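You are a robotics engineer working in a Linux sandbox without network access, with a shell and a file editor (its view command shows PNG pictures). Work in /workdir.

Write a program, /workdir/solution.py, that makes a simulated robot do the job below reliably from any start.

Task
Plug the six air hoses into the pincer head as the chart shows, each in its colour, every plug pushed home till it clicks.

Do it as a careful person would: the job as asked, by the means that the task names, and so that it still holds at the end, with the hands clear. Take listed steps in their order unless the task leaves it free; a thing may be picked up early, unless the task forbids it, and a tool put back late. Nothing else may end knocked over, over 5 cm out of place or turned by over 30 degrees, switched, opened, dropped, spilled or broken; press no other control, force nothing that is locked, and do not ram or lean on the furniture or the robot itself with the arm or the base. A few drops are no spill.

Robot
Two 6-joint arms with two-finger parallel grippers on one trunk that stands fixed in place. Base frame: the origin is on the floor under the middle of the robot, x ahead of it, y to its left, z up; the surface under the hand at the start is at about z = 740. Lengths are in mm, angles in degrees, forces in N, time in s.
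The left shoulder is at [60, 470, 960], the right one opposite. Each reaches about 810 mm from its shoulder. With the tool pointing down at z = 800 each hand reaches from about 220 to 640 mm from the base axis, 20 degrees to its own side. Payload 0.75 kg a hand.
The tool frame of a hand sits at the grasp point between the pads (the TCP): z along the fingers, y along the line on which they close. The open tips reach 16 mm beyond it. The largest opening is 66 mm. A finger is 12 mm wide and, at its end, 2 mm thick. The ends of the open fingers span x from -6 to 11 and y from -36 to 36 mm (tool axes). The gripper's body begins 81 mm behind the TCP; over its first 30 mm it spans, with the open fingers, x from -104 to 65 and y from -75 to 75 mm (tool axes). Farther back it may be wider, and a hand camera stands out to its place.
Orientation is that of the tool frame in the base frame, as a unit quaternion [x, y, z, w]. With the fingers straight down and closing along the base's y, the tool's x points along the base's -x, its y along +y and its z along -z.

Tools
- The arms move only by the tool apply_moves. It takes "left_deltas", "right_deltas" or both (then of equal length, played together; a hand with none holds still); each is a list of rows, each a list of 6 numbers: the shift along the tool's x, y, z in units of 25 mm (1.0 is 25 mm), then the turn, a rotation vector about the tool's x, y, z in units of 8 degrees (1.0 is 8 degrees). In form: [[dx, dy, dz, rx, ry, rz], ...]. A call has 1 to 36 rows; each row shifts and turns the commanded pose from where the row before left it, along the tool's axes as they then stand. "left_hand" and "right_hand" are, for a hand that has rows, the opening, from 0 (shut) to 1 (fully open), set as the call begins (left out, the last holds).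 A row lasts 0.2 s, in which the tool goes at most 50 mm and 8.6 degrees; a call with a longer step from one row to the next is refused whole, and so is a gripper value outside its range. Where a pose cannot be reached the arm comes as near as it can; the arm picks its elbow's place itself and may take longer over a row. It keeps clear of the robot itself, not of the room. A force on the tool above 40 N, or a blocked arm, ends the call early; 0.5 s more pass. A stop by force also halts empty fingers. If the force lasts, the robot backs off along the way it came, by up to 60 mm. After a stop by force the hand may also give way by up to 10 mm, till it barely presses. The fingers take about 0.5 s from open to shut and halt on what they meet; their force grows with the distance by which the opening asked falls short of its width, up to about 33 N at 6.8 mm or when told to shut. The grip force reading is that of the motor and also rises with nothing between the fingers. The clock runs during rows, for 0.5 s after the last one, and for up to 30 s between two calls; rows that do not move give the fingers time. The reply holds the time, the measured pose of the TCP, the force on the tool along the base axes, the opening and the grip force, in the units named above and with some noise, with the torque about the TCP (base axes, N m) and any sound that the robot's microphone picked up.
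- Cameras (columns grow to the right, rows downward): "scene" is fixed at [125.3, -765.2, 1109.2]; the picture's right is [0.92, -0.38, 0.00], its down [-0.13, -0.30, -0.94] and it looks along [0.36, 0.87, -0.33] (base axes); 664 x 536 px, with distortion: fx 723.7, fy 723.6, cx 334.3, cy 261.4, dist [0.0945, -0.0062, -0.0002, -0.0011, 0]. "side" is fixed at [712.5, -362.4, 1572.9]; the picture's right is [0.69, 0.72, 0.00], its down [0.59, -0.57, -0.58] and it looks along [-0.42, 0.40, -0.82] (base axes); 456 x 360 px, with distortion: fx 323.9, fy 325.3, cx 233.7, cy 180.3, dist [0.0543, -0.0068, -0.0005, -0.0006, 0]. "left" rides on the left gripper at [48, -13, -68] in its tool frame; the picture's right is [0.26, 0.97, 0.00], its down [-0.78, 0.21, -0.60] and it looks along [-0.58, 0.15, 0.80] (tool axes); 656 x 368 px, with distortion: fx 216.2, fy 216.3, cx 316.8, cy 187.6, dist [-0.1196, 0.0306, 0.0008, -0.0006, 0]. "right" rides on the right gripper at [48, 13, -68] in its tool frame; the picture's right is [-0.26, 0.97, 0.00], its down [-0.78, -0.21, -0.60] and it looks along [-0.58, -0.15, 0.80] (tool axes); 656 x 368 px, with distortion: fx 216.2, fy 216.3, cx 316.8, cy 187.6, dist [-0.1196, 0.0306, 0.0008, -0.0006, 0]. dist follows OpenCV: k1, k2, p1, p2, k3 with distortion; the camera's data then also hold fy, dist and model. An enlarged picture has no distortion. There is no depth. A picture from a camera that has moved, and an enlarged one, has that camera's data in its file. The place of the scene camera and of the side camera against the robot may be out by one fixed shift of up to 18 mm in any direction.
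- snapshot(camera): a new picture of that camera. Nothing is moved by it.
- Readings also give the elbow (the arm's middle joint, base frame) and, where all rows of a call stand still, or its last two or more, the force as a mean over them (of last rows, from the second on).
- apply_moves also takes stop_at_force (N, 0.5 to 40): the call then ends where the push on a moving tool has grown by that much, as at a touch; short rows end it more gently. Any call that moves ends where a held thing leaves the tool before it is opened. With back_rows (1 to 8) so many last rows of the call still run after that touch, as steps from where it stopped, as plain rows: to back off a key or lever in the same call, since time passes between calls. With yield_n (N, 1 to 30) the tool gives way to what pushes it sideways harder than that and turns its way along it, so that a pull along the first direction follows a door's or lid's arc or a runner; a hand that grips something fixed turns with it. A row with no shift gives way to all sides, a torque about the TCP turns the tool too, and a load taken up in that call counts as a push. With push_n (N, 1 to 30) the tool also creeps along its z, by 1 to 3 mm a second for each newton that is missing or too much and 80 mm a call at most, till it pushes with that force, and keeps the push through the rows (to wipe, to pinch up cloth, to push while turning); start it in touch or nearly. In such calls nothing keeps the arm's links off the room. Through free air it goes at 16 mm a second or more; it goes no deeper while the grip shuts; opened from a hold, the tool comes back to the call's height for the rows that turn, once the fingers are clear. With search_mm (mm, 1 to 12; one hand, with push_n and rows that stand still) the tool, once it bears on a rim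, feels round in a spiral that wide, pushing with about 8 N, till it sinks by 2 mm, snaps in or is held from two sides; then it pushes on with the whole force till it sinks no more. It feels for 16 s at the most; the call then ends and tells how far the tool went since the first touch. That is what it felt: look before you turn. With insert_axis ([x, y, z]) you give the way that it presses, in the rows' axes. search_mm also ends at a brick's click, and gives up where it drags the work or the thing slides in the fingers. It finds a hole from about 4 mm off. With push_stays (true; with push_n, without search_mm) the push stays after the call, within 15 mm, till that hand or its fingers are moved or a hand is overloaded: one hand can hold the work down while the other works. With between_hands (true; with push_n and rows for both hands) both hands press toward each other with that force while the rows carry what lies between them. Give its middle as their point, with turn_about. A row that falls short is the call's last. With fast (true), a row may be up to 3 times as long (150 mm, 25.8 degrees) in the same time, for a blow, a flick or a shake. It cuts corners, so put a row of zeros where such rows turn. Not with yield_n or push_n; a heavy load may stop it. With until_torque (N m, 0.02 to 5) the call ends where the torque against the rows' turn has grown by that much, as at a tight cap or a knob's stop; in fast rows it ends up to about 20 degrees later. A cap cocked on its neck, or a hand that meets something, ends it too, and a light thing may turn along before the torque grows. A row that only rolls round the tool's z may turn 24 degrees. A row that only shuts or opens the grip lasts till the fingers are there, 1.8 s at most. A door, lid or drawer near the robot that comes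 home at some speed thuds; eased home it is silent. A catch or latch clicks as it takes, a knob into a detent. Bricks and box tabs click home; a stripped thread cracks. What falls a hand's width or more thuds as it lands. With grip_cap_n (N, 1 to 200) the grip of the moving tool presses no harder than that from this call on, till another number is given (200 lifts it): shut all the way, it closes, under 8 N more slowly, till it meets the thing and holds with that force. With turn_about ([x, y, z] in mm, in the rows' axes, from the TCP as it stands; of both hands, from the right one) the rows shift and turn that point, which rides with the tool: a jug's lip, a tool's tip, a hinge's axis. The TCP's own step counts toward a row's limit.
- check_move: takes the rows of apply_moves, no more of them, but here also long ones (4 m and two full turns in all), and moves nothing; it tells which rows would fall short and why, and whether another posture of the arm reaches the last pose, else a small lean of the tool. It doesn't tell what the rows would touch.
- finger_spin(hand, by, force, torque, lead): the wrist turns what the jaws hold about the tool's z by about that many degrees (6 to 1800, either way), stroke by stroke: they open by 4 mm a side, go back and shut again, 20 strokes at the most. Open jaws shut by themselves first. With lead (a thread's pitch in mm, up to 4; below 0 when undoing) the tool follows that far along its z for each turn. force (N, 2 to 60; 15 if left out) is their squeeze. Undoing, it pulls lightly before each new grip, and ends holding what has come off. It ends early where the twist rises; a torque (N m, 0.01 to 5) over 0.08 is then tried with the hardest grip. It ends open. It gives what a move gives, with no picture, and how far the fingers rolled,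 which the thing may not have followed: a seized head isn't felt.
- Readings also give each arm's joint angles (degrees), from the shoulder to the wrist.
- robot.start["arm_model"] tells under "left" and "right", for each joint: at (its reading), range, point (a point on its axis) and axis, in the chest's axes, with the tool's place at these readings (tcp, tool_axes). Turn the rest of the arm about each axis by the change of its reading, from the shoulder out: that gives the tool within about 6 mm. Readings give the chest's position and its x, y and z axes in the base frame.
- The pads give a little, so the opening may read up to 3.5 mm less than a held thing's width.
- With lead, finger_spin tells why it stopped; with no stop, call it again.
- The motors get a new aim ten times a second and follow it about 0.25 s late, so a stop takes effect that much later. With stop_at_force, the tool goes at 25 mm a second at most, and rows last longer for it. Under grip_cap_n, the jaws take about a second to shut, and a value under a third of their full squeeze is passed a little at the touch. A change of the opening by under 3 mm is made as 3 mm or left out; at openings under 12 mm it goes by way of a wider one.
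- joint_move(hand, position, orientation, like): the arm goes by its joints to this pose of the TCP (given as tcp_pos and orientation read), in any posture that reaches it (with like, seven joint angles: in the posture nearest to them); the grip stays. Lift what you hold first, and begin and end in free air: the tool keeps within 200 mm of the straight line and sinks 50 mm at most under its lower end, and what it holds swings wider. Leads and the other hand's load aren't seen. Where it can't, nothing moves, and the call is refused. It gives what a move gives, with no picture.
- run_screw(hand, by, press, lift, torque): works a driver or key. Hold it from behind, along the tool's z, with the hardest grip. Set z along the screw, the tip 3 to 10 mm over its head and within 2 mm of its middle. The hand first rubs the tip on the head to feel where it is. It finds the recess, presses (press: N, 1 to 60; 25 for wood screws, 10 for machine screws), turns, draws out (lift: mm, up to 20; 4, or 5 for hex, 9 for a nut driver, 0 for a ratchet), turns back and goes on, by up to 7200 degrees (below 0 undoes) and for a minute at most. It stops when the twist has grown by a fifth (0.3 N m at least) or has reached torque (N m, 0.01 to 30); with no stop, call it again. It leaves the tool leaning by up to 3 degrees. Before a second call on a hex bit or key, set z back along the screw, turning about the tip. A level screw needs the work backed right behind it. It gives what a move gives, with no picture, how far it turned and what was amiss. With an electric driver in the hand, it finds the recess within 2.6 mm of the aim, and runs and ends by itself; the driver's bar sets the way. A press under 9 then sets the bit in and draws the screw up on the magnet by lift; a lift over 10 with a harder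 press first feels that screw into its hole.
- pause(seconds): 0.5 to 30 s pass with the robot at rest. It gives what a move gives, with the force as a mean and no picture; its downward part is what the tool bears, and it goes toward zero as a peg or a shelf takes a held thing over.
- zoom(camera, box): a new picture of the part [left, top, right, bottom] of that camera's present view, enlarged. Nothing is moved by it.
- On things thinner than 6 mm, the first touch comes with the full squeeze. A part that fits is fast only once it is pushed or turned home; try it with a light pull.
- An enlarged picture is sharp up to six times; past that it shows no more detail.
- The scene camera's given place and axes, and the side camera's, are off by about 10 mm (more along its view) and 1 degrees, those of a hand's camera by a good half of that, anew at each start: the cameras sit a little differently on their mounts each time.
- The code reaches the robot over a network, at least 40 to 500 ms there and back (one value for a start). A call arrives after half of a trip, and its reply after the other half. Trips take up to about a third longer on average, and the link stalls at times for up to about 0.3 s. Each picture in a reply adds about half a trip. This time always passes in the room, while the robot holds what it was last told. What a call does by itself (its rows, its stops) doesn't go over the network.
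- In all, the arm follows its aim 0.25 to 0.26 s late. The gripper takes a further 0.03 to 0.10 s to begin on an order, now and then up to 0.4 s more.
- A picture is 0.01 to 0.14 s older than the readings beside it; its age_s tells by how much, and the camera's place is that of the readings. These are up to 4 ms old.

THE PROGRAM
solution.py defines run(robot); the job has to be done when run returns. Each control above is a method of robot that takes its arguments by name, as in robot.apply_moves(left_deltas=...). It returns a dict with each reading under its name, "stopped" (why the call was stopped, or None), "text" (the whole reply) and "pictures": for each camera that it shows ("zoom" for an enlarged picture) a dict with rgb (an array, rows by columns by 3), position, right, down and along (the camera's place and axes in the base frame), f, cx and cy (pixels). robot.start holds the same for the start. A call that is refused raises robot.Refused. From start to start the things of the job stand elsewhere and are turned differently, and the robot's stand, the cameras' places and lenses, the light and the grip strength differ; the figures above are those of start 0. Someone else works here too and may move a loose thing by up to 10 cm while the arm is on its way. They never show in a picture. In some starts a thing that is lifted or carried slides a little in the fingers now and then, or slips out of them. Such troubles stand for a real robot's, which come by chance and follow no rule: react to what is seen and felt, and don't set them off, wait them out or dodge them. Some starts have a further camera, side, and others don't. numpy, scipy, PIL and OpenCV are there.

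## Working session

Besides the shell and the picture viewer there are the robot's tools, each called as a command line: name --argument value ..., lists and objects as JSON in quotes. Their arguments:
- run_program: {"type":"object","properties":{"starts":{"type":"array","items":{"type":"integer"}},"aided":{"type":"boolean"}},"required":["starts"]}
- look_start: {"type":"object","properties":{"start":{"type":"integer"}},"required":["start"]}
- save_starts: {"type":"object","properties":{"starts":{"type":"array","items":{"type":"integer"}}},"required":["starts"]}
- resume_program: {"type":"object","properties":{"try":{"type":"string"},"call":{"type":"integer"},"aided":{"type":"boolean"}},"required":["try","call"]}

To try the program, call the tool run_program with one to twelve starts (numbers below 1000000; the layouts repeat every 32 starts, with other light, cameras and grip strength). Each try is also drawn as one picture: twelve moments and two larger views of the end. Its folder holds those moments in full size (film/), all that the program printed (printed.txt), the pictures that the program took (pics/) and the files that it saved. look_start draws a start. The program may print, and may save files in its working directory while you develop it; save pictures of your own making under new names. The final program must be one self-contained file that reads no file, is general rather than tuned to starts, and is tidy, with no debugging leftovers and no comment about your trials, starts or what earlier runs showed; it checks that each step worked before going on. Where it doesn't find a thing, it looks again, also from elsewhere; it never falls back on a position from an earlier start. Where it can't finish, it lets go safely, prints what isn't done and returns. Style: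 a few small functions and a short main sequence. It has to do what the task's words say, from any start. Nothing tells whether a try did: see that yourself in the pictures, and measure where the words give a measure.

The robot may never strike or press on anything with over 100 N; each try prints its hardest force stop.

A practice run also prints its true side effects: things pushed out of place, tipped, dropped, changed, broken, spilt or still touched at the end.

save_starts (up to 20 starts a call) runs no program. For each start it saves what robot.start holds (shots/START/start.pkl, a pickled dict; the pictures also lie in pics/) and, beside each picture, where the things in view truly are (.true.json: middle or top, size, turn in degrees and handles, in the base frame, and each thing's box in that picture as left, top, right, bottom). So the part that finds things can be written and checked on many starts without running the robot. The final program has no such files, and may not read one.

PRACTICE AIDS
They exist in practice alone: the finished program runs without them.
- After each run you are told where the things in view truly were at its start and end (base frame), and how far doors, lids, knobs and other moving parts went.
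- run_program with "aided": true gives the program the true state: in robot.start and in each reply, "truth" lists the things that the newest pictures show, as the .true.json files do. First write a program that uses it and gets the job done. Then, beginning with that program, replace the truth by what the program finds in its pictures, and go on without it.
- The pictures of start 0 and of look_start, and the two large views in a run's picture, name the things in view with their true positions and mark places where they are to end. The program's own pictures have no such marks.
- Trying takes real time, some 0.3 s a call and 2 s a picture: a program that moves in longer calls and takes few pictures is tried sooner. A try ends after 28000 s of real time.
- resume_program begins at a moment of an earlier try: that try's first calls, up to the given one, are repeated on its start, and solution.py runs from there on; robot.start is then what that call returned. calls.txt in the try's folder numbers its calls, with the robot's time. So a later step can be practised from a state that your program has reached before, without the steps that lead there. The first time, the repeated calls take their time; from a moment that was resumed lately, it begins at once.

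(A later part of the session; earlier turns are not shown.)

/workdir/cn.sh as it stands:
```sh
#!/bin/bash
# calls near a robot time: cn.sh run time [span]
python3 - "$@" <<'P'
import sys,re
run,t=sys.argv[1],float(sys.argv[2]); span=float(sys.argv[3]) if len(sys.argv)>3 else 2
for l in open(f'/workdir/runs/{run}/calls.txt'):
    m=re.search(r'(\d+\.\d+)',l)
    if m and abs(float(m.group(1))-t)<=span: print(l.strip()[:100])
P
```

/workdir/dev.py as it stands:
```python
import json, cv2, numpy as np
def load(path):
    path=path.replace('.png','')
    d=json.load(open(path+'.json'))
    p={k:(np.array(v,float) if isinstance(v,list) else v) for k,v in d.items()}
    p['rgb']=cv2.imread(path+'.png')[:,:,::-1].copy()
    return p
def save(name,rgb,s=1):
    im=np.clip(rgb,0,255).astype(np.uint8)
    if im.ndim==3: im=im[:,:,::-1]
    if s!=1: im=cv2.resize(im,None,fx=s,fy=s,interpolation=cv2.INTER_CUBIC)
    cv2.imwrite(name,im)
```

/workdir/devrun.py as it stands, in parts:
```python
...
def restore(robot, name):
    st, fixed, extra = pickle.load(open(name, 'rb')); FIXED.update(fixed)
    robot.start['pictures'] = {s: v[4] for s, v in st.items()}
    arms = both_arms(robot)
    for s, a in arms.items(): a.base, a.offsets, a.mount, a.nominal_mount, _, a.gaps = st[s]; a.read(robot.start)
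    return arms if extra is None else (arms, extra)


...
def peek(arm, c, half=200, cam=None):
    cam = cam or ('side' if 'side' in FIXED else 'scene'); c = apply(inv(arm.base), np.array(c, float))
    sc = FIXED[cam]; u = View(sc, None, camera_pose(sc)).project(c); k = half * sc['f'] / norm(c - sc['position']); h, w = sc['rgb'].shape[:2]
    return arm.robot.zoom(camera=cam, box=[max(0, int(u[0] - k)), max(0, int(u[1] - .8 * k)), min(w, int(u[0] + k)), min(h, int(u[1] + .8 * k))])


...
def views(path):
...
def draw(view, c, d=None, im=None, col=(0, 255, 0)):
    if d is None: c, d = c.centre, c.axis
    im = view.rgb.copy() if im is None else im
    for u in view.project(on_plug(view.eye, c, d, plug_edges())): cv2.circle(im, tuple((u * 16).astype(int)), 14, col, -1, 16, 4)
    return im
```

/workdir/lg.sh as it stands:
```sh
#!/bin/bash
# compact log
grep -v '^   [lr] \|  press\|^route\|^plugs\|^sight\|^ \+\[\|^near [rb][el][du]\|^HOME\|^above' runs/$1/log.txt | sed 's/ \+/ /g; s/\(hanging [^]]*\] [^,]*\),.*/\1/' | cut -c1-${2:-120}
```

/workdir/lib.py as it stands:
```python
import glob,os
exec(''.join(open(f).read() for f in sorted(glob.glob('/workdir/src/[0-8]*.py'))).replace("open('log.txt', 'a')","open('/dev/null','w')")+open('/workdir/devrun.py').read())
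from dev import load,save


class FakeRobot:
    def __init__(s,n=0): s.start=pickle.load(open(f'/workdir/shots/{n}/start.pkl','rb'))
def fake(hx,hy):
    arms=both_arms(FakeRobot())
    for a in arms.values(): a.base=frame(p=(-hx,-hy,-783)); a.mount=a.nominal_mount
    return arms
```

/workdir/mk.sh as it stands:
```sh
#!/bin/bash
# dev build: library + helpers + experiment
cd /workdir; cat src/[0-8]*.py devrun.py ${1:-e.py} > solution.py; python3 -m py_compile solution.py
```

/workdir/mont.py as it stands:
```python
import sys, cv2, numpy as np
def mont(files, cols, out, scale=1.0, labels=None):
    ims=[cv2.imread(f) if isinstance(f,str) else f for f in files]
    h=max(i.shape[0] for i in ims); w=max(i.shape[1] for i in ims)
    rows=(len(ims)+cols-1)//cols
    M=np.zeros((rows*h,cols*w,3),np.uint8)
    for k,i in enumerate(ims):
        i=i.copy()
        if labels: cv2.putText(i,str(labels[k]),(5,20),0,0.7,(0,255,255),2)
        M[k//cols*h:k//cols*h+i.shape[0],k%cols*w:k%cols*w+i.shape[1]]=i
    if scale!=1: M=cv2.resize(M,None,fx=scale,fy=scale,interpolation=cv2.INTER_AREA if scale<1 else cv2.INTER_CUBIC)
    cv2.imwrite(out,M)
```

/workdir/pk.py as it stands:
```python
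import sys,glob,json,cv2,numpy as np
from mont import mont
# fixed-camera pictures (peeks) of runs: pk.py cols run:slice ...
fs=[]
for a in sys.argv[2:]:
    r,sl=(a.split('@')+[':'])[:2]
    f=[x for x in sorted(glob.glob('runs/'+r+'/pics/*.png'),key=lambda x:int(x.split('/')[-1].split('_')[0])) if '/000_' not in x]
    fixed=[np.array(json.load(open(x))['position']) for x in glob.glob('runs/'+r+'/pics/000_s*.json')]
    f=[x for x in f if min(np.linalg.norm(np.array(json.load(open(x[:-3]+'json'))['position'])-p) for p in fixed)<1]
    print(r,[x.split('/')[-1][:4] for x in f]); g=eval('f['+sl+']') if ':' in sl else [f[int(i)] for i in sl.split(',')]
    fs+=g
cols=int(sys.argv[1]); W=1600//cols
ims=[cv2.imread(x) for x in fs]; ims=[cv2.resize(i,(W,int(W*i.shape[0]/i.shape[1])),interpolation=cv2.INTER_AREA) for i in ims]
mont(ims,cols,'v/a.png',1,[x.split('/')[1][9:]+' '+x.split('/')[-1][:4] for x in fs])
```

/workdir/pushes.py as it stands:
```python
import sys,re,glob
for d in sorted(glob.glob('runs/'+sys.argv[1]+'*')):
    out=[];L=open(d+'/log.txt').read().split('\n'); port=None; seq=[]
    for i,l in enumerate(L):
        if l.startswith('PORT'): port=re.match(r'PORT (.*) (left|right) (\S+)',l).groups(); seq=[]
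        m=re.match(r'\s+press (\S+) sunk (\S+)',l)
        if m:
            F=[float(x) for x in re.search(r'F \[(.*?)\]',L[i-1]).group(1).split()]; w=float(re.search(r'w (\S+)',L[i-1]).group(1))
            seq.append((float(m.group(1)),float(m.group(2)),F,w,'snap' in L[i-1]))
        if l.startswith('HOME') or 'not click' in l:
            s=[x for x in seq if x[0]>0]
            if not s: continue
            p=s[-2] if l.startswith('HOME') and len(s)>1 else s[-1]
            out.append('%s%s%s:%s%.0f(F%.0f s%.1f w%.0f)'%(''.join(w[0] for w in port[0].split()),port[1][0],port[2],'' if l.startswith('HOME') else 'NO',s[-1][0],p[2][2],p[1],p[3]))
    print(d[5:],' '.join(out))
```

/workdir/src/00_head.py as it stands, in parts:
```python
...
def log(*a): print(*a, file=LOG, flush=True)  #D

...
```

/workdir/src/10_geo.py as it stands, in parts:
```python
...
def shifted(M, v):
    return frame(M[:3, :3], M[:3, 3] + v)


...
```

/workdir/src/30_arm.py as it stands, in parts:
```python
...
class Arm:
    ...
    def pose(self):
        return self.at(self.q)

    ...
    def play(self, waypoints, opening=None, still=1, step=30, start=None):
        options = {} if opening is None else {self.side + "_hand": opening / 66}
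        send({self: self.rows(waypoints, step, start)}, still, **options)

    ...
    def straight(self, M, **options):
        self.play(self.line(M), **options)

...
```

```bash
cd /workdir && ./cn.sh 039_start21 532.5 1.6; cat > e_hook.py <<'E'

def run(robot):
    name = '15' if robot.start['time_s'] < 400 else '21'
    arms = restore(robot, f'/workdir/runs/039_start{name}/st.pkl')
    arm = min(arms.values(), key=lambda a: a.pose[2, 3])
    def pics():
        peek(arm, [50, 0, 160], 230, 'scene'); peek(arm, [50, 0, 160], 230, 'side'); robot.snapshot(camera=arm.other.side)
    pics()
    arm.play([], opening=28, still=3)
    M = arm.pose
    for k in (0.5, 1):
        arm.straight(shifted(M, k * (-60 * M[:3, 2] + 30 * Z)))
        pics()
E
./mk.sh e_hook.py
```

```text
195 531.8 s apply_moves
196 533.4 s apply_moves
```

resume_program --try "039_start15" --call 124 --aided true

```text
start 15: the program ran to its end; ended at 346 s after 12 calls; force stops 0; side effects: wh plug1b is still touched; wh red hose1 is still touched; picture: runs/040_start15/film.png
truly, at the start (base frame, mm): blue air hose middle [235.0, 223.0, 743.0]; blue hose plug middle [231.0, 121.0, 747.0], turned 11.0 degrees; blue hose plug middle [274.0, 129.0, 747.0], turned 11.0 degrees; red air hose middle [356.0, 194.0, 743.0]; red hose plug middle [316.0, 101.0, 747.0], turned -10.0 degrees; red hose plug middle [359.0, 93.0, 747.0], turned 169.0 degrees; red air hose middle [567.0, 156.0, 743.0]; red hose plug middle [583.0, 56.0, 747.0], turned 22.0 degrees; red hose plug middle [624.0, 72.0, 747.0], turned -159.0 degrees; red air hose middle [325.0, -418.0, 743.0]; red hose plug middle [260.0, -340.0, 747.0], turned -154.0 degrees; red hose plug middle [299.0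, -319.0, 747.0], turned -153.0 degrees; blue air hose middle [422.0, -452.0, 745.0]; blue hose plug middle [360.0, -368.0, 747.0], turned 28.0 degrees; blue hose plug middle [408.0, -354.0, 747.0], turned 15.0 degrees; blue air hose middle [446.0, -400.0, 744.0]
truly, at the end (base frame, mm): blue air hose middle [235.0, 223.0, 743.0]; blue hose plug middle [231.0, 121.0, 747.0], turned 11.0 degrees; blue hose plug middle [274.0, 129.0, 747.0], turned 11.0 degrees; red air hose middle [398.0, -149.0, 1001.0]; red hose plug middle [430.0, -156.0, 861.0], turned 58.0 degrees; red hose plug middle [312.0, -97.0, 996.0], turned 117.0 degrees; red air hose middle [567.0, 156.0, 743.0]; red hose plug middle [583.0, 56.0, 747.0], turned 22.0 degrees; red hose plug middle [624.0, 72.0, 747.0], turned -159.0 degrees; red air hose middle [325.0, -418.0, 743.0]; red hose plug middle [260.0, -340.0, 747.0], turned -154.0 degrees; red hose plug middle [299.0, -319.0, 747.0], turned -153.0 degrees; blue air hose middle [422.0, -452.0, 745.0]; blue hose plug middle [360.0, -368.0, 747.0], turned 28.0 degrees; blue hose plug middle [408.0, -354.0, 747.0], turned 15.0 degrees; blue air hose middle [446.0, -400.0, 744.0]
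```

```bash
cd /workdir && ls runs/040_start15/pics/*.png | tr '\n' ' '; python3 - <<'E'
from mont import mont
import glob,cv2
f=[x for x in sorted(glob.glob('runs/040_start15/pics/*.png')) if '/000_' not in x]
ims=[cv2.resize(cv2.imread(x),(530,420),interpolation=cv2.INTER_AREA) for x in f]
ims=[cv2.convertScaleAbs((i/255.)**0.7*255) for i in ims]
mont(ims,3,'v/a.png',1,[x.split('/')[-1][:8] for x in f])
E
```

```text
runs/040_start15/pics/158_zoom.png runs/040_start15/pics/159_zoom.png runs/040_start15/pics/160_left.png runs/040_start15/pics/164_zoom.png runs/040_start15/pics/165_zoom.png runs/040_start15/pics/166_left.png runs/040_start15/pics/168_zoom.png runs/040_start15/pics/169_zoom.png runs/040_start15/pics/170_left.png 
```

View /workdir/v/a.png

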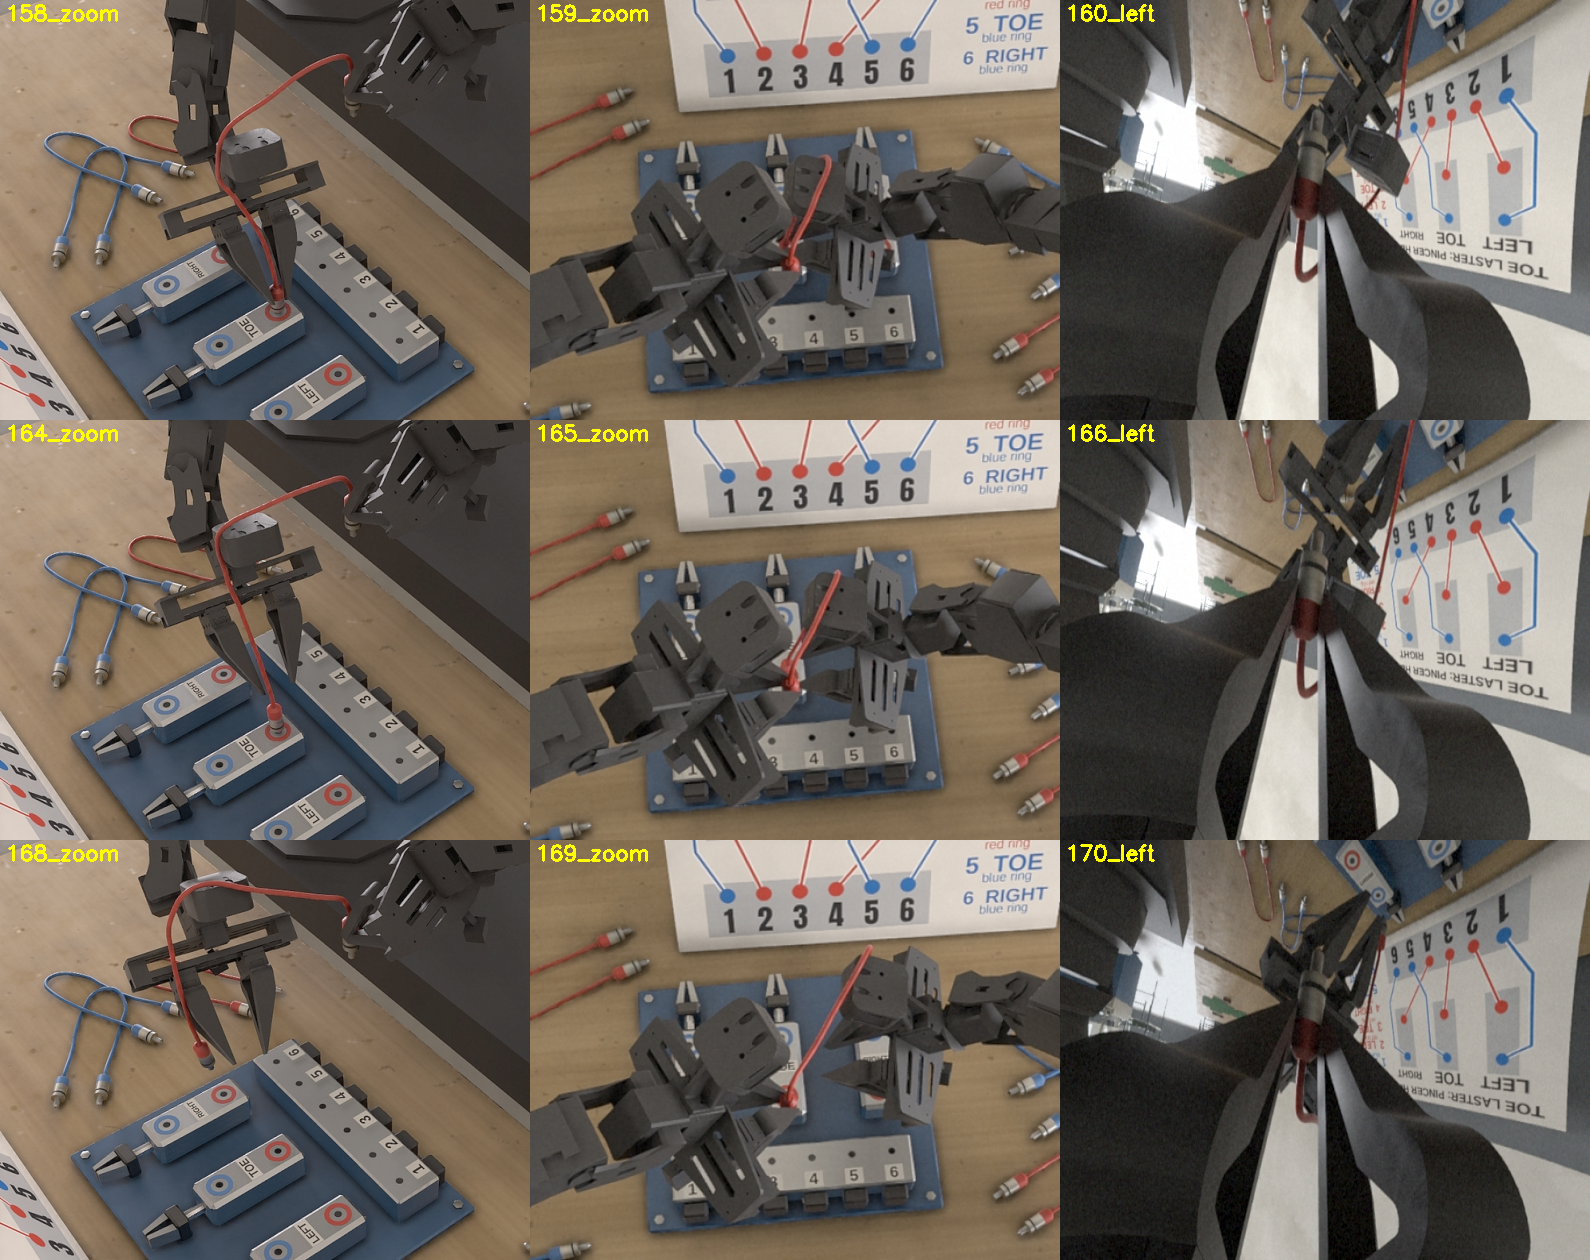

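```bash
cd /workdir && cat > tr.sh <<'E'
#!/bin/bash
# lines before the k-th trouble: tr.sh run k before [after]
f=runs/$1/log.txt; n=$(grep -n "^TROUBLE" $f | sed -n "$2p" | cut -d: -f1); [ -z "$n" ] && n=$(wc -l < $f)
sed -n "$((n-$3)),$((n+${4:-0}))p" $f | sed 's/ \+/ /g; s/\[ /[/g; s/stopped in row \([0-9]*\).*passed its limit at/STOP \1/; s/(the readings.*//; s/\.0\b//g' | cut -c1-${W:-135}
E
chmod +x tr.sh; for s in 18 13 2 26 14; do echo "== $s"; ./tr.sh 039_start$s 1 7; done
```

```text
== 18
started [0.9 -0.5 -6.9]
 l 307.9 p [65.4 1.8 28.3] e [-1.8 0.5 -2. ] F [-2.8 2.7 2.1] q [40 44 83 70 31 -95] w 27.4 
 l 310.1 p [37.9 35.6 70.9] e [-20.5 -10.2 -27.6] F [4.2 -9.2 -11.5] q [38 34 93 64 35 -91] w 27.4 
PORT 3 right 20 7 310.1
route left 21 lift 46 46 0
 r 311.8 p [-29.6 -10.8 224.5] e [19.8 -12.8 58.9] F [2. 4.3 0.6] q [54 11 97 12 26 -15] w 12.2 STOP 4 40 N 
 l 311.8 p [28. 41.6 71.2] e [115.4 -53.3 -159.5] F [-4.1 2. 1.8] q [38 32 95 64 36 -91] w 27.4 STOP 4 40 N 
TROUBLE STOP 4 40 N 
== 13
started [-0.9 -0.6 -7.7]
 r 287.7 p [64.8 -2.1 30.2] e [-0.5 0.2 -0. ] F [-1.7 -1. 0.4] q [42 44 83 64 28 -91] w 27.5 
 r 289.5 p [39.7 -38.2 74.4] e [-16.3 6.1 -27.5] F [4.9 8.4 -9.5] q [40 33 93 58 32 -87] w 27.5 
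PORT 3 left -90 6 289.5
route right 17 lift 33 33 0
 l 291.5 p [-21.1 17.1 218.4] e [-21.1 -55.7 51.5] F [0.5 1.3 -1.3] q [52 14 95 25 29 -36] w 12.5 STOP 6 40 N 
 r 291.5 p [23.6 -37.6 81.4] e [110.8 -58.2 -149.2] F [-4.3 -1.5 1.9] q [42 31 94 51 31 -76] w 27.5 STOP 6 40 N 
TROUBLE STOP 6 40 N 
== 2
 l 777.1 p [-14.6 -15.8 39.3] e [-0.4 -1. 0.8] F [-2.3 8.3 1.3] q [77 55 61 -55 49 90] w 32.3 
 l 778.5 p [-7.6 -21.5 31.1] e [-3.2 -3.1 1.9] F [-3. 9.5 2. ] q [77 57 59 -55 49 89] w 32.3 
 l 780.4 p [-2.6 -19.1 31.1] e [5. 2.4 0. ] F [-3.2 6.5 4.6] q [76 57 59 -55 49 88] w 12.3 
shut [11.2 0. 13.8] [7.4 -0. 6.7]
 l 783.7 p [-2.7 -19.2 31.2] e [-5.5 10.7 -33.1] F [-3.3 6.8 -7.3] q [76 57 59 -56 49 89] w 12.3 
pulled [-0.1 -0.1 0.1]
 l 786.7 p [-4.8 -19.1 33.6] e [-2.2 -0. -47.4] F [0.2 -1. -1.2] q [77 57 58 -54 50 85] w 12.7 STOP 12 40 N 
TROUBLE STOP 12 40 N 
== 26
started [0.4 -0.2 -6.5]
 l 531.9 p [130.7 1.4 29.7] e [-1.1 -0.1 0. ] F [-2.4 1.6 0.3] q [36 54 64 58 38 -84] w 27.6 
 l 533.9 p [103.5 35.3 65.9] e [-20.2 -10.7 -33.4] F [6.3 -8.5 -10.5] q [35 44 76 56 42 -85] w 27.6 
PORT 5 right 90 4 533.9
route left 17 lift 51 51 0
 r 535.5 p [34.5 -10.8 215.8] e [34.5 101.4 48.8] F [-3.5 -3.6 -2. ] q [48 20 87 27 31 -37] w 12.4 STOP 4 40 N 
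 l 535.5 p [97.9 41.7 61.8] e [186. 98.3 -170.2] F [-2.8 1.9 0.1] q [35 43 78 56 41 -83] w 27.6 STOP 4 40 N 
TROUBLE STOP 4 40 N 
== 14
 r 409.6 p [66.1 -5.2 48.3] e [-0.4 -0.1 1. ] F [-3.4 -4.2 7.9] q [41 42 84 67 31 -93] w 2.4 
 press 0 sunk 5.8 [0. -0. 0.] 0
 r 411.9 p [66.9 -4.5 49.5] e [0.8 0.7 1.1] F [1.9 1.5 0.3] q [41 42 84 68 31 -94] w 27.6 
 r 413.8 p [32.7 -23.7 91.9] e [-26.3 25. -27.3] F [15.5 30. -19.3] q [41 33 92 63 34 -89] w 27.6 
HOME TOE red
route right 30 lift 67 67 0
 l 414.9 p [47.1 361.8 154.8] e [-2.9 1.8 4.8] F [-1.6 -0.2 1.2] q [-4 12 108 47 70 64] w 65.8 STOP 2 40 N 
 r 414.9 p [34.1 -26.9 96.3] e [-15.9 333.1 -53.7] F [-4.3 -3.7 1.7] q [41 32 93 63 34 -89] w 65.5 STOP 2 40 N 
```

```bash
cd /workdir && ls runs/039_start14/film | tail -3; python3 - <<'E'
import cv2,glob,numpy as np
im=cv2.imread('runs/039_start14/film.png'); a=im[600:]
f=sorted(glob.glob('runs/039_start14/film/*.png'))[-1]; b=cv2.imread(f); print(b.shape)
b=cv2.resize(b,None,fx=1280/b.shape[1],fy=1280/b.shape[1],interpolation=cv2.INTER_CUBIC)
cv2.imwrite('v/a.png',cv2.convertScaleAbs((np.vstack([a,b[100:900]])/255.)**0.7*255))
E
```

```text
09_301s.png
10_357s.png
11_415s.png
(400, 640, 3)
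```

View /workdir/v/a.png

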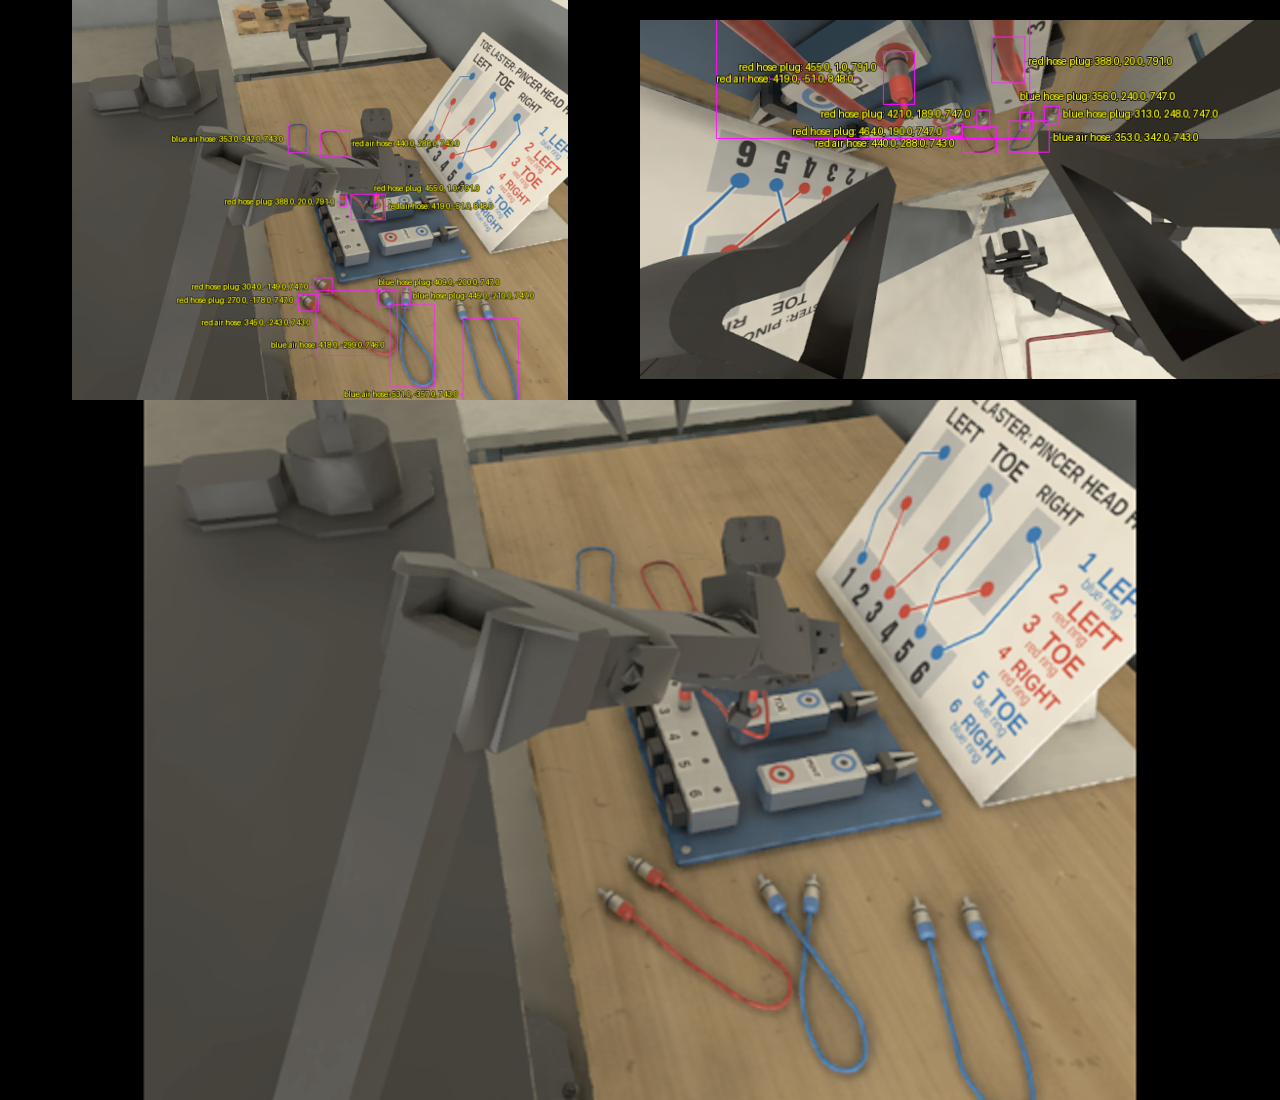

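```bash
cd /workdir && ls runs/039_start9/pics | grep -c true; python3 pk.py 5 039_start9@0,1,2,3,5 039_start0@0,1,2,3,5 039_start26@0,2,3,4,6 039_start31@0,1,2,3,4 >/dev/null; for s in 9 0 26 31 14 13 18 1 2 3 21; do echo -n "$s: "; grep "^PORT\|^started\|^HOSE" runs/039_start$s/log.txt | grep -B1 "^started" | grep PORT | awk '{ if ($2 ~ /^[0-9]$/) printf "%s%s%s ", $2, substr($3,1,1), $4; else printf "| %s%s%s%s ", substr($2,1,1), substr($3,1,1), substr($4,1,1), $5 }'; echo; done
```

```text
0
9: | Trr80 3l-80 | Tbr80 5l-40 | Lrl-70 2r-10 | Lbl-70 1r10 | Rbr70 4l-20 6r80 | Rrr90 4l-20 
0: | Trr80 3l-80 | Tbl-90 5r90 | Lrl-80 2r20 | Lbl-90 4r30 1l-90 | Rrr90 4l0 | Rbr90 6l0 
26: | Trr80 3l-90 | Tbl-80 5r90 | Lrl-80 2r10 | Lbl-90 1r20 | Rrr80 4l0 | Rbr90 6l-20 
31: | Trr70 3l-80 | Tbl-90 5r90 | Lrl-80 4r20 2l-70 | Lbl-90 4r20 1l-90 
14: | Trl-80 3r20 
13: | Trr80 3l-90 | Tbl-80 5r90 | Lrl-80 2r10 | Lbl-90 1r20 | Rrr80 4l0 
18: | Trl-80 3r20 | Tbl-80 5r90 | Lrl-80 2r10 | Lbl-90 1r20 | Rrr80 4l0 
1: | Trl-70 3r40 | Tbl-80 5r80 | Lrl-70 4r20 2l-70 
2: | Trl-80 3r80 | Tbl-70 5r110 | Lrl-90 4r90 2l-40 | Lbl-90 1r30 | Rbr80 
3: | Trr90 3l-90 | Tbl-80 5r90 | Lrl-90 4r90 2l-80 | Lbl-90 4r90 1l-90 
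21: | Trr80 3l-30 | Tbr90 4l-30 5r90 
```

View /workdir/v/a.png

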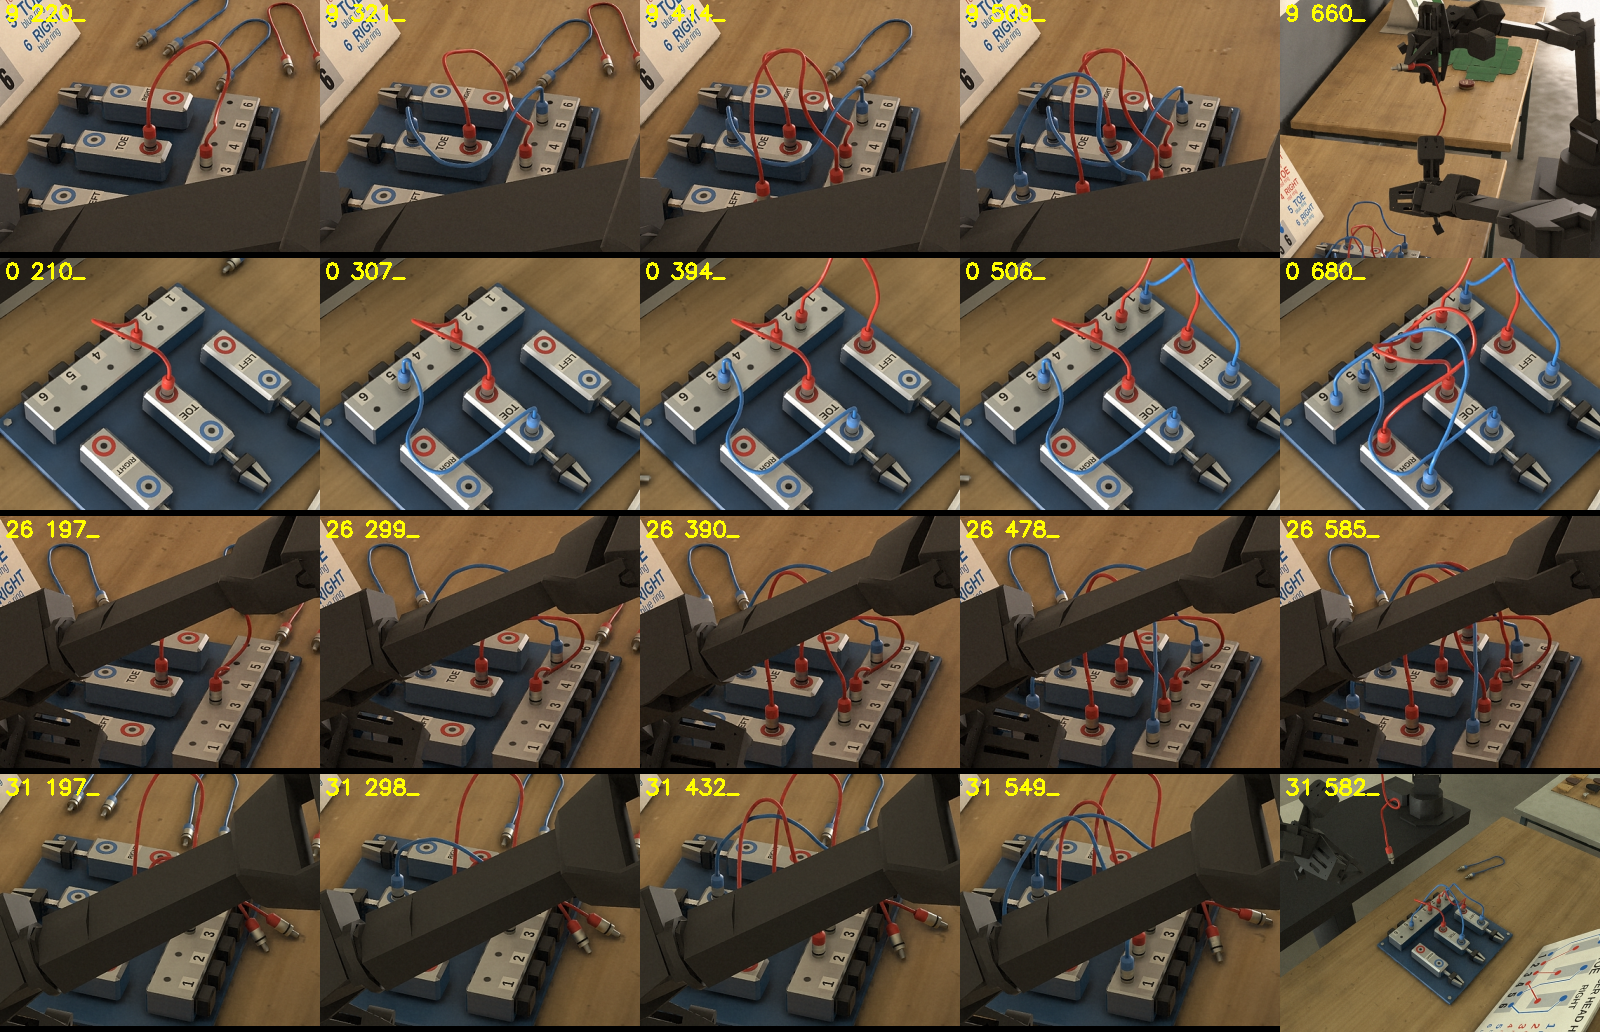

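```bash
cd /workdir && python3 pushes.py 039 | sed 's/(F[^)]*)//g'; W=112 ./tr.sh 039_start1 1 26 | sed 's/ q \[.*\] w/ w/'; echo; W=112 ./tr.sh 039_start1 3 27 | grep -v "^ press" | sed 's/ q \[.*\] w/ w/;s/ e \[[^]]*\]//'; ./lg.sh 039_start2 | tail -19 | head -10
```

```text
039_start0 3l-80:19 Trr80:23 5r90:19 Tbl-90:14 2l-80:14 Lrl-80:19 1l-90:19 Lbl-90:19 4r20:19 Rrr90:19 6r80:14 Rbr90:19
039_start1 3l-80:19 Trl-100:23 5r80:19 Tbl-80:19 2l-70:19 Lrl-70:NO27 Lrl-70:NO32
039_start13 3l-90:19 Trr80:23 5r90:19 Tbl-80:19 2l-70:14 Lrl-80:19 1l-80:19 Lbl-90:19 4r20:19 Rrr80:NO8 Rrr80:NO8 Rrr80:NO8 Rrr80:NO8 Rrr80:NO8
039_start14 3l-80:19 Trr80:19
039_start15 3l-90:19 Trr90:NO8 Trr90:NO8 Trr90:NO8 Trr90:NO8 Trr90:NO8
039_start18 3l-90:23 Trr80:19 5r90:14 Tbl-80:19 2l-70:19 Lrl-80:19 1l-80:19 Lbl-90:19 4r20:19 Rrr80:NO8 Rrr80:NO8 Rrr80:NO8 Rrr80:NO8 Rrr80:NO8
039_start2 3l-90:23 Trr90:19 5r110:14 Tbr100:23 2l-40:14 Lrl-90:19 1l-90:23 Lbl-90:19
039_start21 3r-10:19 Trr90:19 5r90:23 Tbr90:NO8 Tbr90:NO8 Tbr90:NO8 Tbr90:NO8 Tbr90:NO8
039_start26 3l-90:19 Trr80:19 5r90:19 Tbl-80:19 2l-70:14 Lrl-80:25 1l-80:19 Lbl-90:19 4r20:19 Rrr80:19 6r80:19 Rbr90:19
039_start3 3l-90:19 Trr90:19 5r90:14 Tbr100:19 2l-80:19 Lrl-90:19 1l-90:19 Lbl-90:NO8 Lbl-90:NO8 Lbl-90:NO8 Lbl-90:NO8 Lbl-90:NO8
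039_start31 3l-80:14 Trl-110:19 5r90:25 Tbl-90:19 2l-70:19 Lrl-80:23 1l-90:14 Lbl-90:19
039_start9 3l-80:23 Trr80:19 5r80:23 Tbr80:25 2l-70:19 Lrl-70:19 1l-80:19 Lbl-70:23 6r80:19 Rbr70:23 4r0:19 Rrr90:19
 l 931.6 p [-2.2 64. 41.1] e [-1. 0.7 -7. ] F [-0.5 0.8 3.9] w 27.8 
 l 933.7 p [-20. 103.4 104.3] e [-2.8 -2.5 -7.1] F [4.9 -3.7 -4.4] w 27.8 
HOME 2
PORT LEFT red left -70 5 933.7
 l 936.3 p [47.5 141.3 95.4] e [-3.7 3.1 2.5] F [-5.4 1. 1.2] w 21.8 
 l 938.6 p [66.7 102.6 64. ] e [1.4 2.8 -0.1] F [-5.2 1.6 2.3] w 21.8 
 l 940.9 p [71.4 97.6 61.1] e [6.1 -2.2 5. ] F [1.5 -0.6 2. ] w 21.8 
 l 943.1 p [65.1 100.3 56.4] e [-0.1 0.5 0.3] F [0.2 0. 1.8] w 21.8 
 l 945 p [65.4 100.1 55.5] e [0.2 -0.2 -1. ] F [1.2 0.1 2. ] w 2.5 
 l 946.9 p [65.9 98.5 54.4] e [0.7 -1.3 5.3] F [-2.7 1.5 7.7] w 2.5 
contact [0.7 -1.3 -1.7]
 l 948.6 p [66.1 98.5 52.7] e [4.8 -4.1 11.8] F [-3. 1.1 14.4] w 2.5 
 press 8 sunk 1.7 [0. 0. 0.] 0
 l 950.3 p [66.6 99.4 51. ] e [9.4 -6. 21.3] F [-1.8 0.9 20.3] w 2.5 
 press 14 sunk 3.4 [-0.1 -0. 0. ] 0
 l 952 p [67. 99. 50.7] e [15.4 -5.9 30.1] F [-0.9 1.3 25.1] w 2.5 
 press 19 sunk 3.7 [-0.6 -0.6 0. ] 0
 l 953.7 p [67.4 98.7 50. ] e [20.8 -5.6 36.1] F [-1.2 2.6 31.1] w 2.5 
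 press 23 sunk 4.4 [-1.2 -0.9 0. ] 0
 l 958 p [67.6 98.5 49.7] e [22.4 -7. 39.4] F [-0.8 1.1 33. ] w 2.5 
 press 25 sunk 4.7 [-1.2 -0.9 0. ] 2
 l 962.3 p [67.7 99. 49.6] e [23.9 -7.7 42.5] F [-0.7 0.8 34.1] w 2.5 
 press 27 sunk 4.8 [-1.2 -0.9 0. ] 3.5
 l 966.6 p [67.6 98.3 49.6] e [24.4 -8.9 44.2] F [0.1 1.1 33.7] w 2.5 
 press 28 sunk 4.8 [-1.2 -0.9 0. ] 5
 l 969.1 p [68.6 99.7 51.5] e [26.1 -8.1 47.6] F [-3.2 2.8 5.4] w 2.5 STOP 8 43 N 
TROUBLE STOP 8 43 N 

 l 1021.5 p [70.6 97.5 52.6] F [-0.6 1. 2.3] w 28 stops so far: 2, the
 l 1023.6 p [53. 136.7 114.5] F [6.5 -1.9 -3.3] w 28 stops so far: 2
PORT LEFT red left -70 5 1023.6
 l 1025.5 p [52. 137.9 101.2] F [0.7 -0.6 1.7] w 22 stops so far: 2, t
 l 1027.8 p [63.5 103.5 60.6] F [-6.6 2.6 0.4] w 22 stops so far: 2, 
 l 1030.1 p [70.7 100.2 60.1] F [1.3 0.1 2.2] w 22 stops so far: 2, the
 l 1032.4 p [64.7 98.4 55.9] F [2.2 -0.6 2. ] w 22 stops so far: 2, 
 l 1034.7 p [65.4 99. 58.3] F [2. 0.6 2.2] w 22 stops so far: 2, the h
 l 1036.6 p [65.1 99.3 57.8] F [1.5 0.4 2.8] w 2.2 stops so far: 2, t
 l 1038.7 p [66.3 98.4 55.3] F [-4.5 2.9 10.3] w 2.2 stops so far: 2, t
contact [1. -1.4 -0.8]
 l 1040.4 p [67.1 98.6 53.4] F [-3.2 2. 16.9] w 2.2 stops so far: 2, 
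 l 1042.1 p [67.6 99.1 52.3] F [-2.3 1.8 21.7] w 2.2 stops so far: 2,
 l 1043.8 p [67.3 98.5 50.7] F [-0.1 1.5 25.9] w 2 stops so far: 2, 
 l 1045.5 p [66.3 96.8 48.6] F [1.9 -0.8 27. ] w 2 stops so far: 2, 
 l 1049.8 p [66.5 95.5 46.8] F [2.2 0.3 30.9] w 2 stops so far: 2, t
 l 1054.1 p [66.8 95.3 46.3] F [-2. 0.5 36.3] w 2 stops so far: 2, 
 l 1055.8 p [68.9 96. 49.5] F [-5. 2.1 13.5] w 2 stops so far: 2, the 
 l 1057.4 p [65.2 97.2 37.8] F [-1.1 0.6 3.9] w 28 stops so far: 2, 
 l 1059.5 p [48.6 138. 100.6] F [6.2 -1. -3.3] w 28 stops so far: 2,
TROUBLE the plug in port LEFT red did not click 1059.5
HOSE ('6', 'RIGHT blue') 1099.2
near left blue[-68.5 232.4 -36.2]h-121p0s0.47 (42, 0)
shut [ 6.6 -0. 16.4] [ 7.4 -0. 6.8]
hanging [ 21.2 99.4 215. ] [blue[ 37.9 86. 212.4]h-129p-87s0.41
shut [10.8 -0. 13.4] [ 7.5 -0. 6.7]
PORT RIGHT blue right 80 3 1169.2
held [12.5 0.3 13.1] tip [27.5 1.4 27.7] ang 44.2 2.9 [0.34, 0.36, 0.36]
PECK 0 0.0 [-2.2 3.3 -0.5]
started [-0.3 3. -6.2]
PORT 6 left None 999 1216.8
```

```bash
cd /workdir && cat > kv.py <<'E'
# kv.py cols run:tag:index ... : kept views
import sys,cv2,numpy as np
from lib import *
from mont import mont
ims=[];names=[]
for a in sys.argv[2:]:
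    r,tag,idx=a.split(':'); vs=[v for v in views(r) if v[0]==tag]
    for i in idx.split(','):
        t,v,e=vs[int(i)]; im=v.rgb.copy()
        if tag in('held','near'): im=draw(v,e[0])
        ims.append(im[:,:,::-1].copy()); names.append(f'{r[9:]} {tag}{i}')
cols=int(sys.argv[1]); mont(ims,cols,'v/a.png',min(1,2.4/cols),names)
E
python3 kv.py 3 039_start1:above:4 038_start21:above:5 039_start2:held:-2,-1 039_start2:above:-1 039_start26:above:4; python3 pk.py 3 039_start1@1,2,6 | tail -1; cp v/a.png v/b.png; python3 kv.py 3 039_start1:above:4 038_start21:above:5 039_start2:held:-2,-1 039_start2:above:-1 039_start26:above:4; python3 -c "
import cv2,numpy as np
a,b=cv2.imread('v/a.png'),cv2.imread('v/b.png'); w=min(a.shape[1],b.shape[1]); cv2.imwrite('v/a.png',np.vstack([a[:,:w],b[:,:w]]))"
```

```text
039_start1 ['186_', '284_', '408_', '429_', '449_', '472_', '493_']
```

View /workdir/v/a.png

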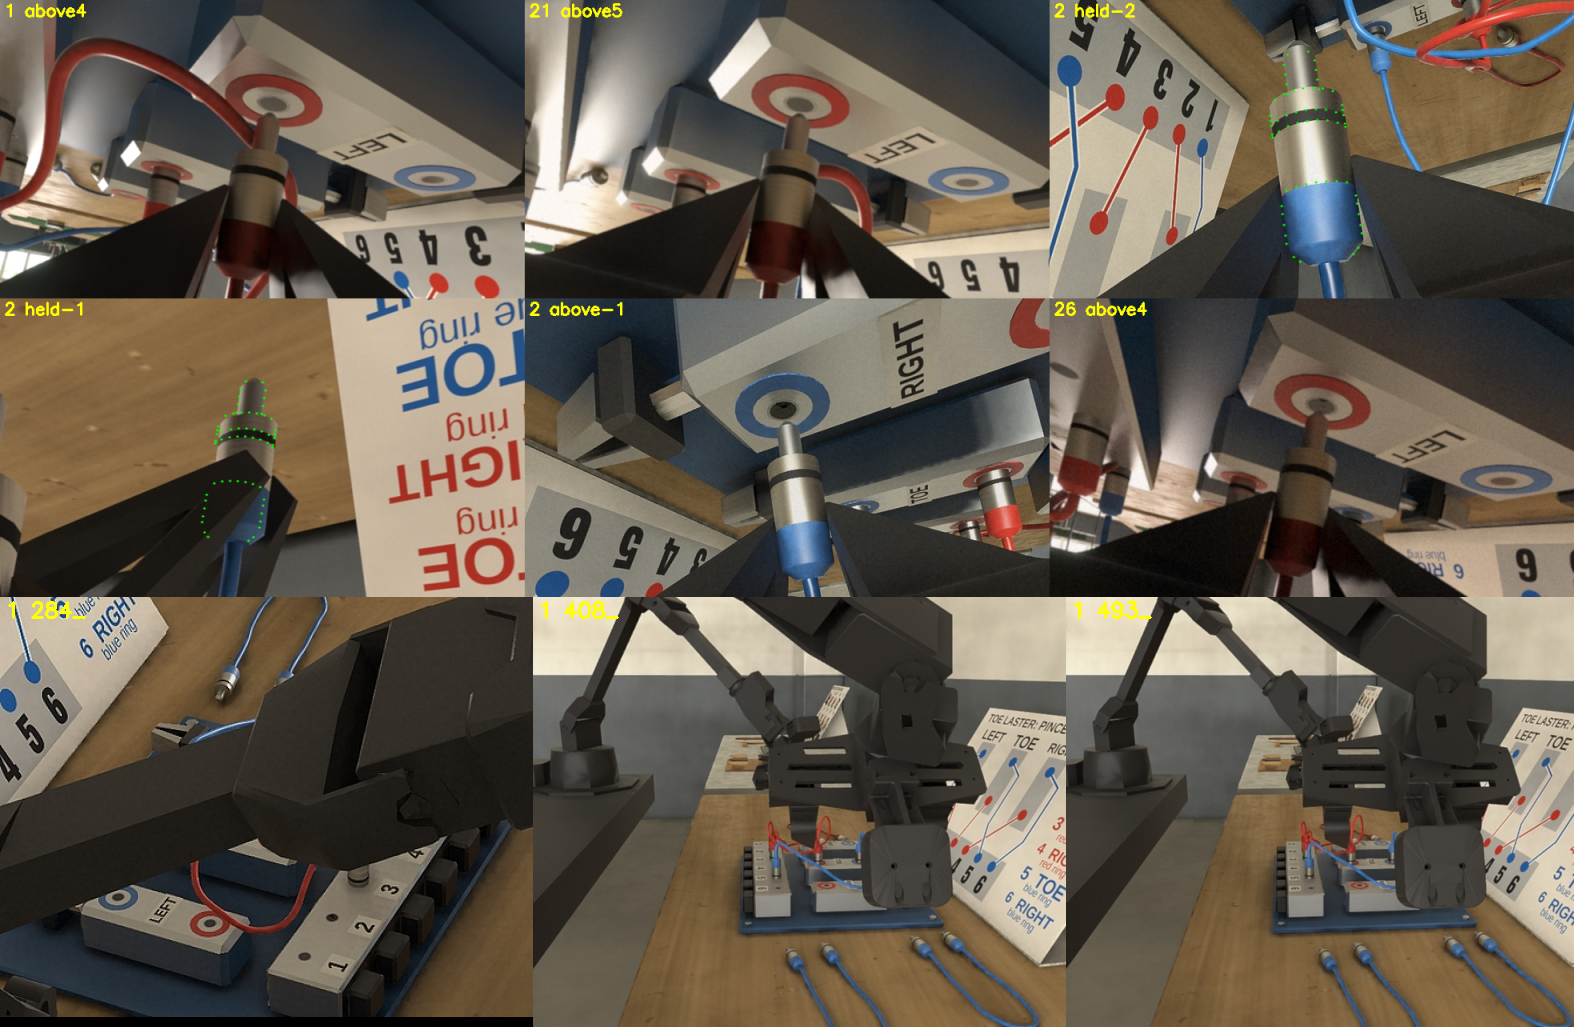

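```bash
cd /workdir && python3 pk.py 4 038_start21 038_start28 | cut -c1-200; python3 pk.py 3 038_start21@1,-1 038_start28@1,2,3,4 >/dev/null; python3 - <<'E'
import cv2,numpy as np
a=cv2.imread('v/a.png'); cv2.imwrite('v/a.png',cv2.convertScaleAbs((a/255.)**0.75*255))
E
```

```text
038_start21 ['187_', '310_', '342_', '430_', '454_', '478_', '503_']
038_start28 ['122_', '208_', '242_', '324_', '437_', '462_', '491_', '607_', '697_', '801_']
```

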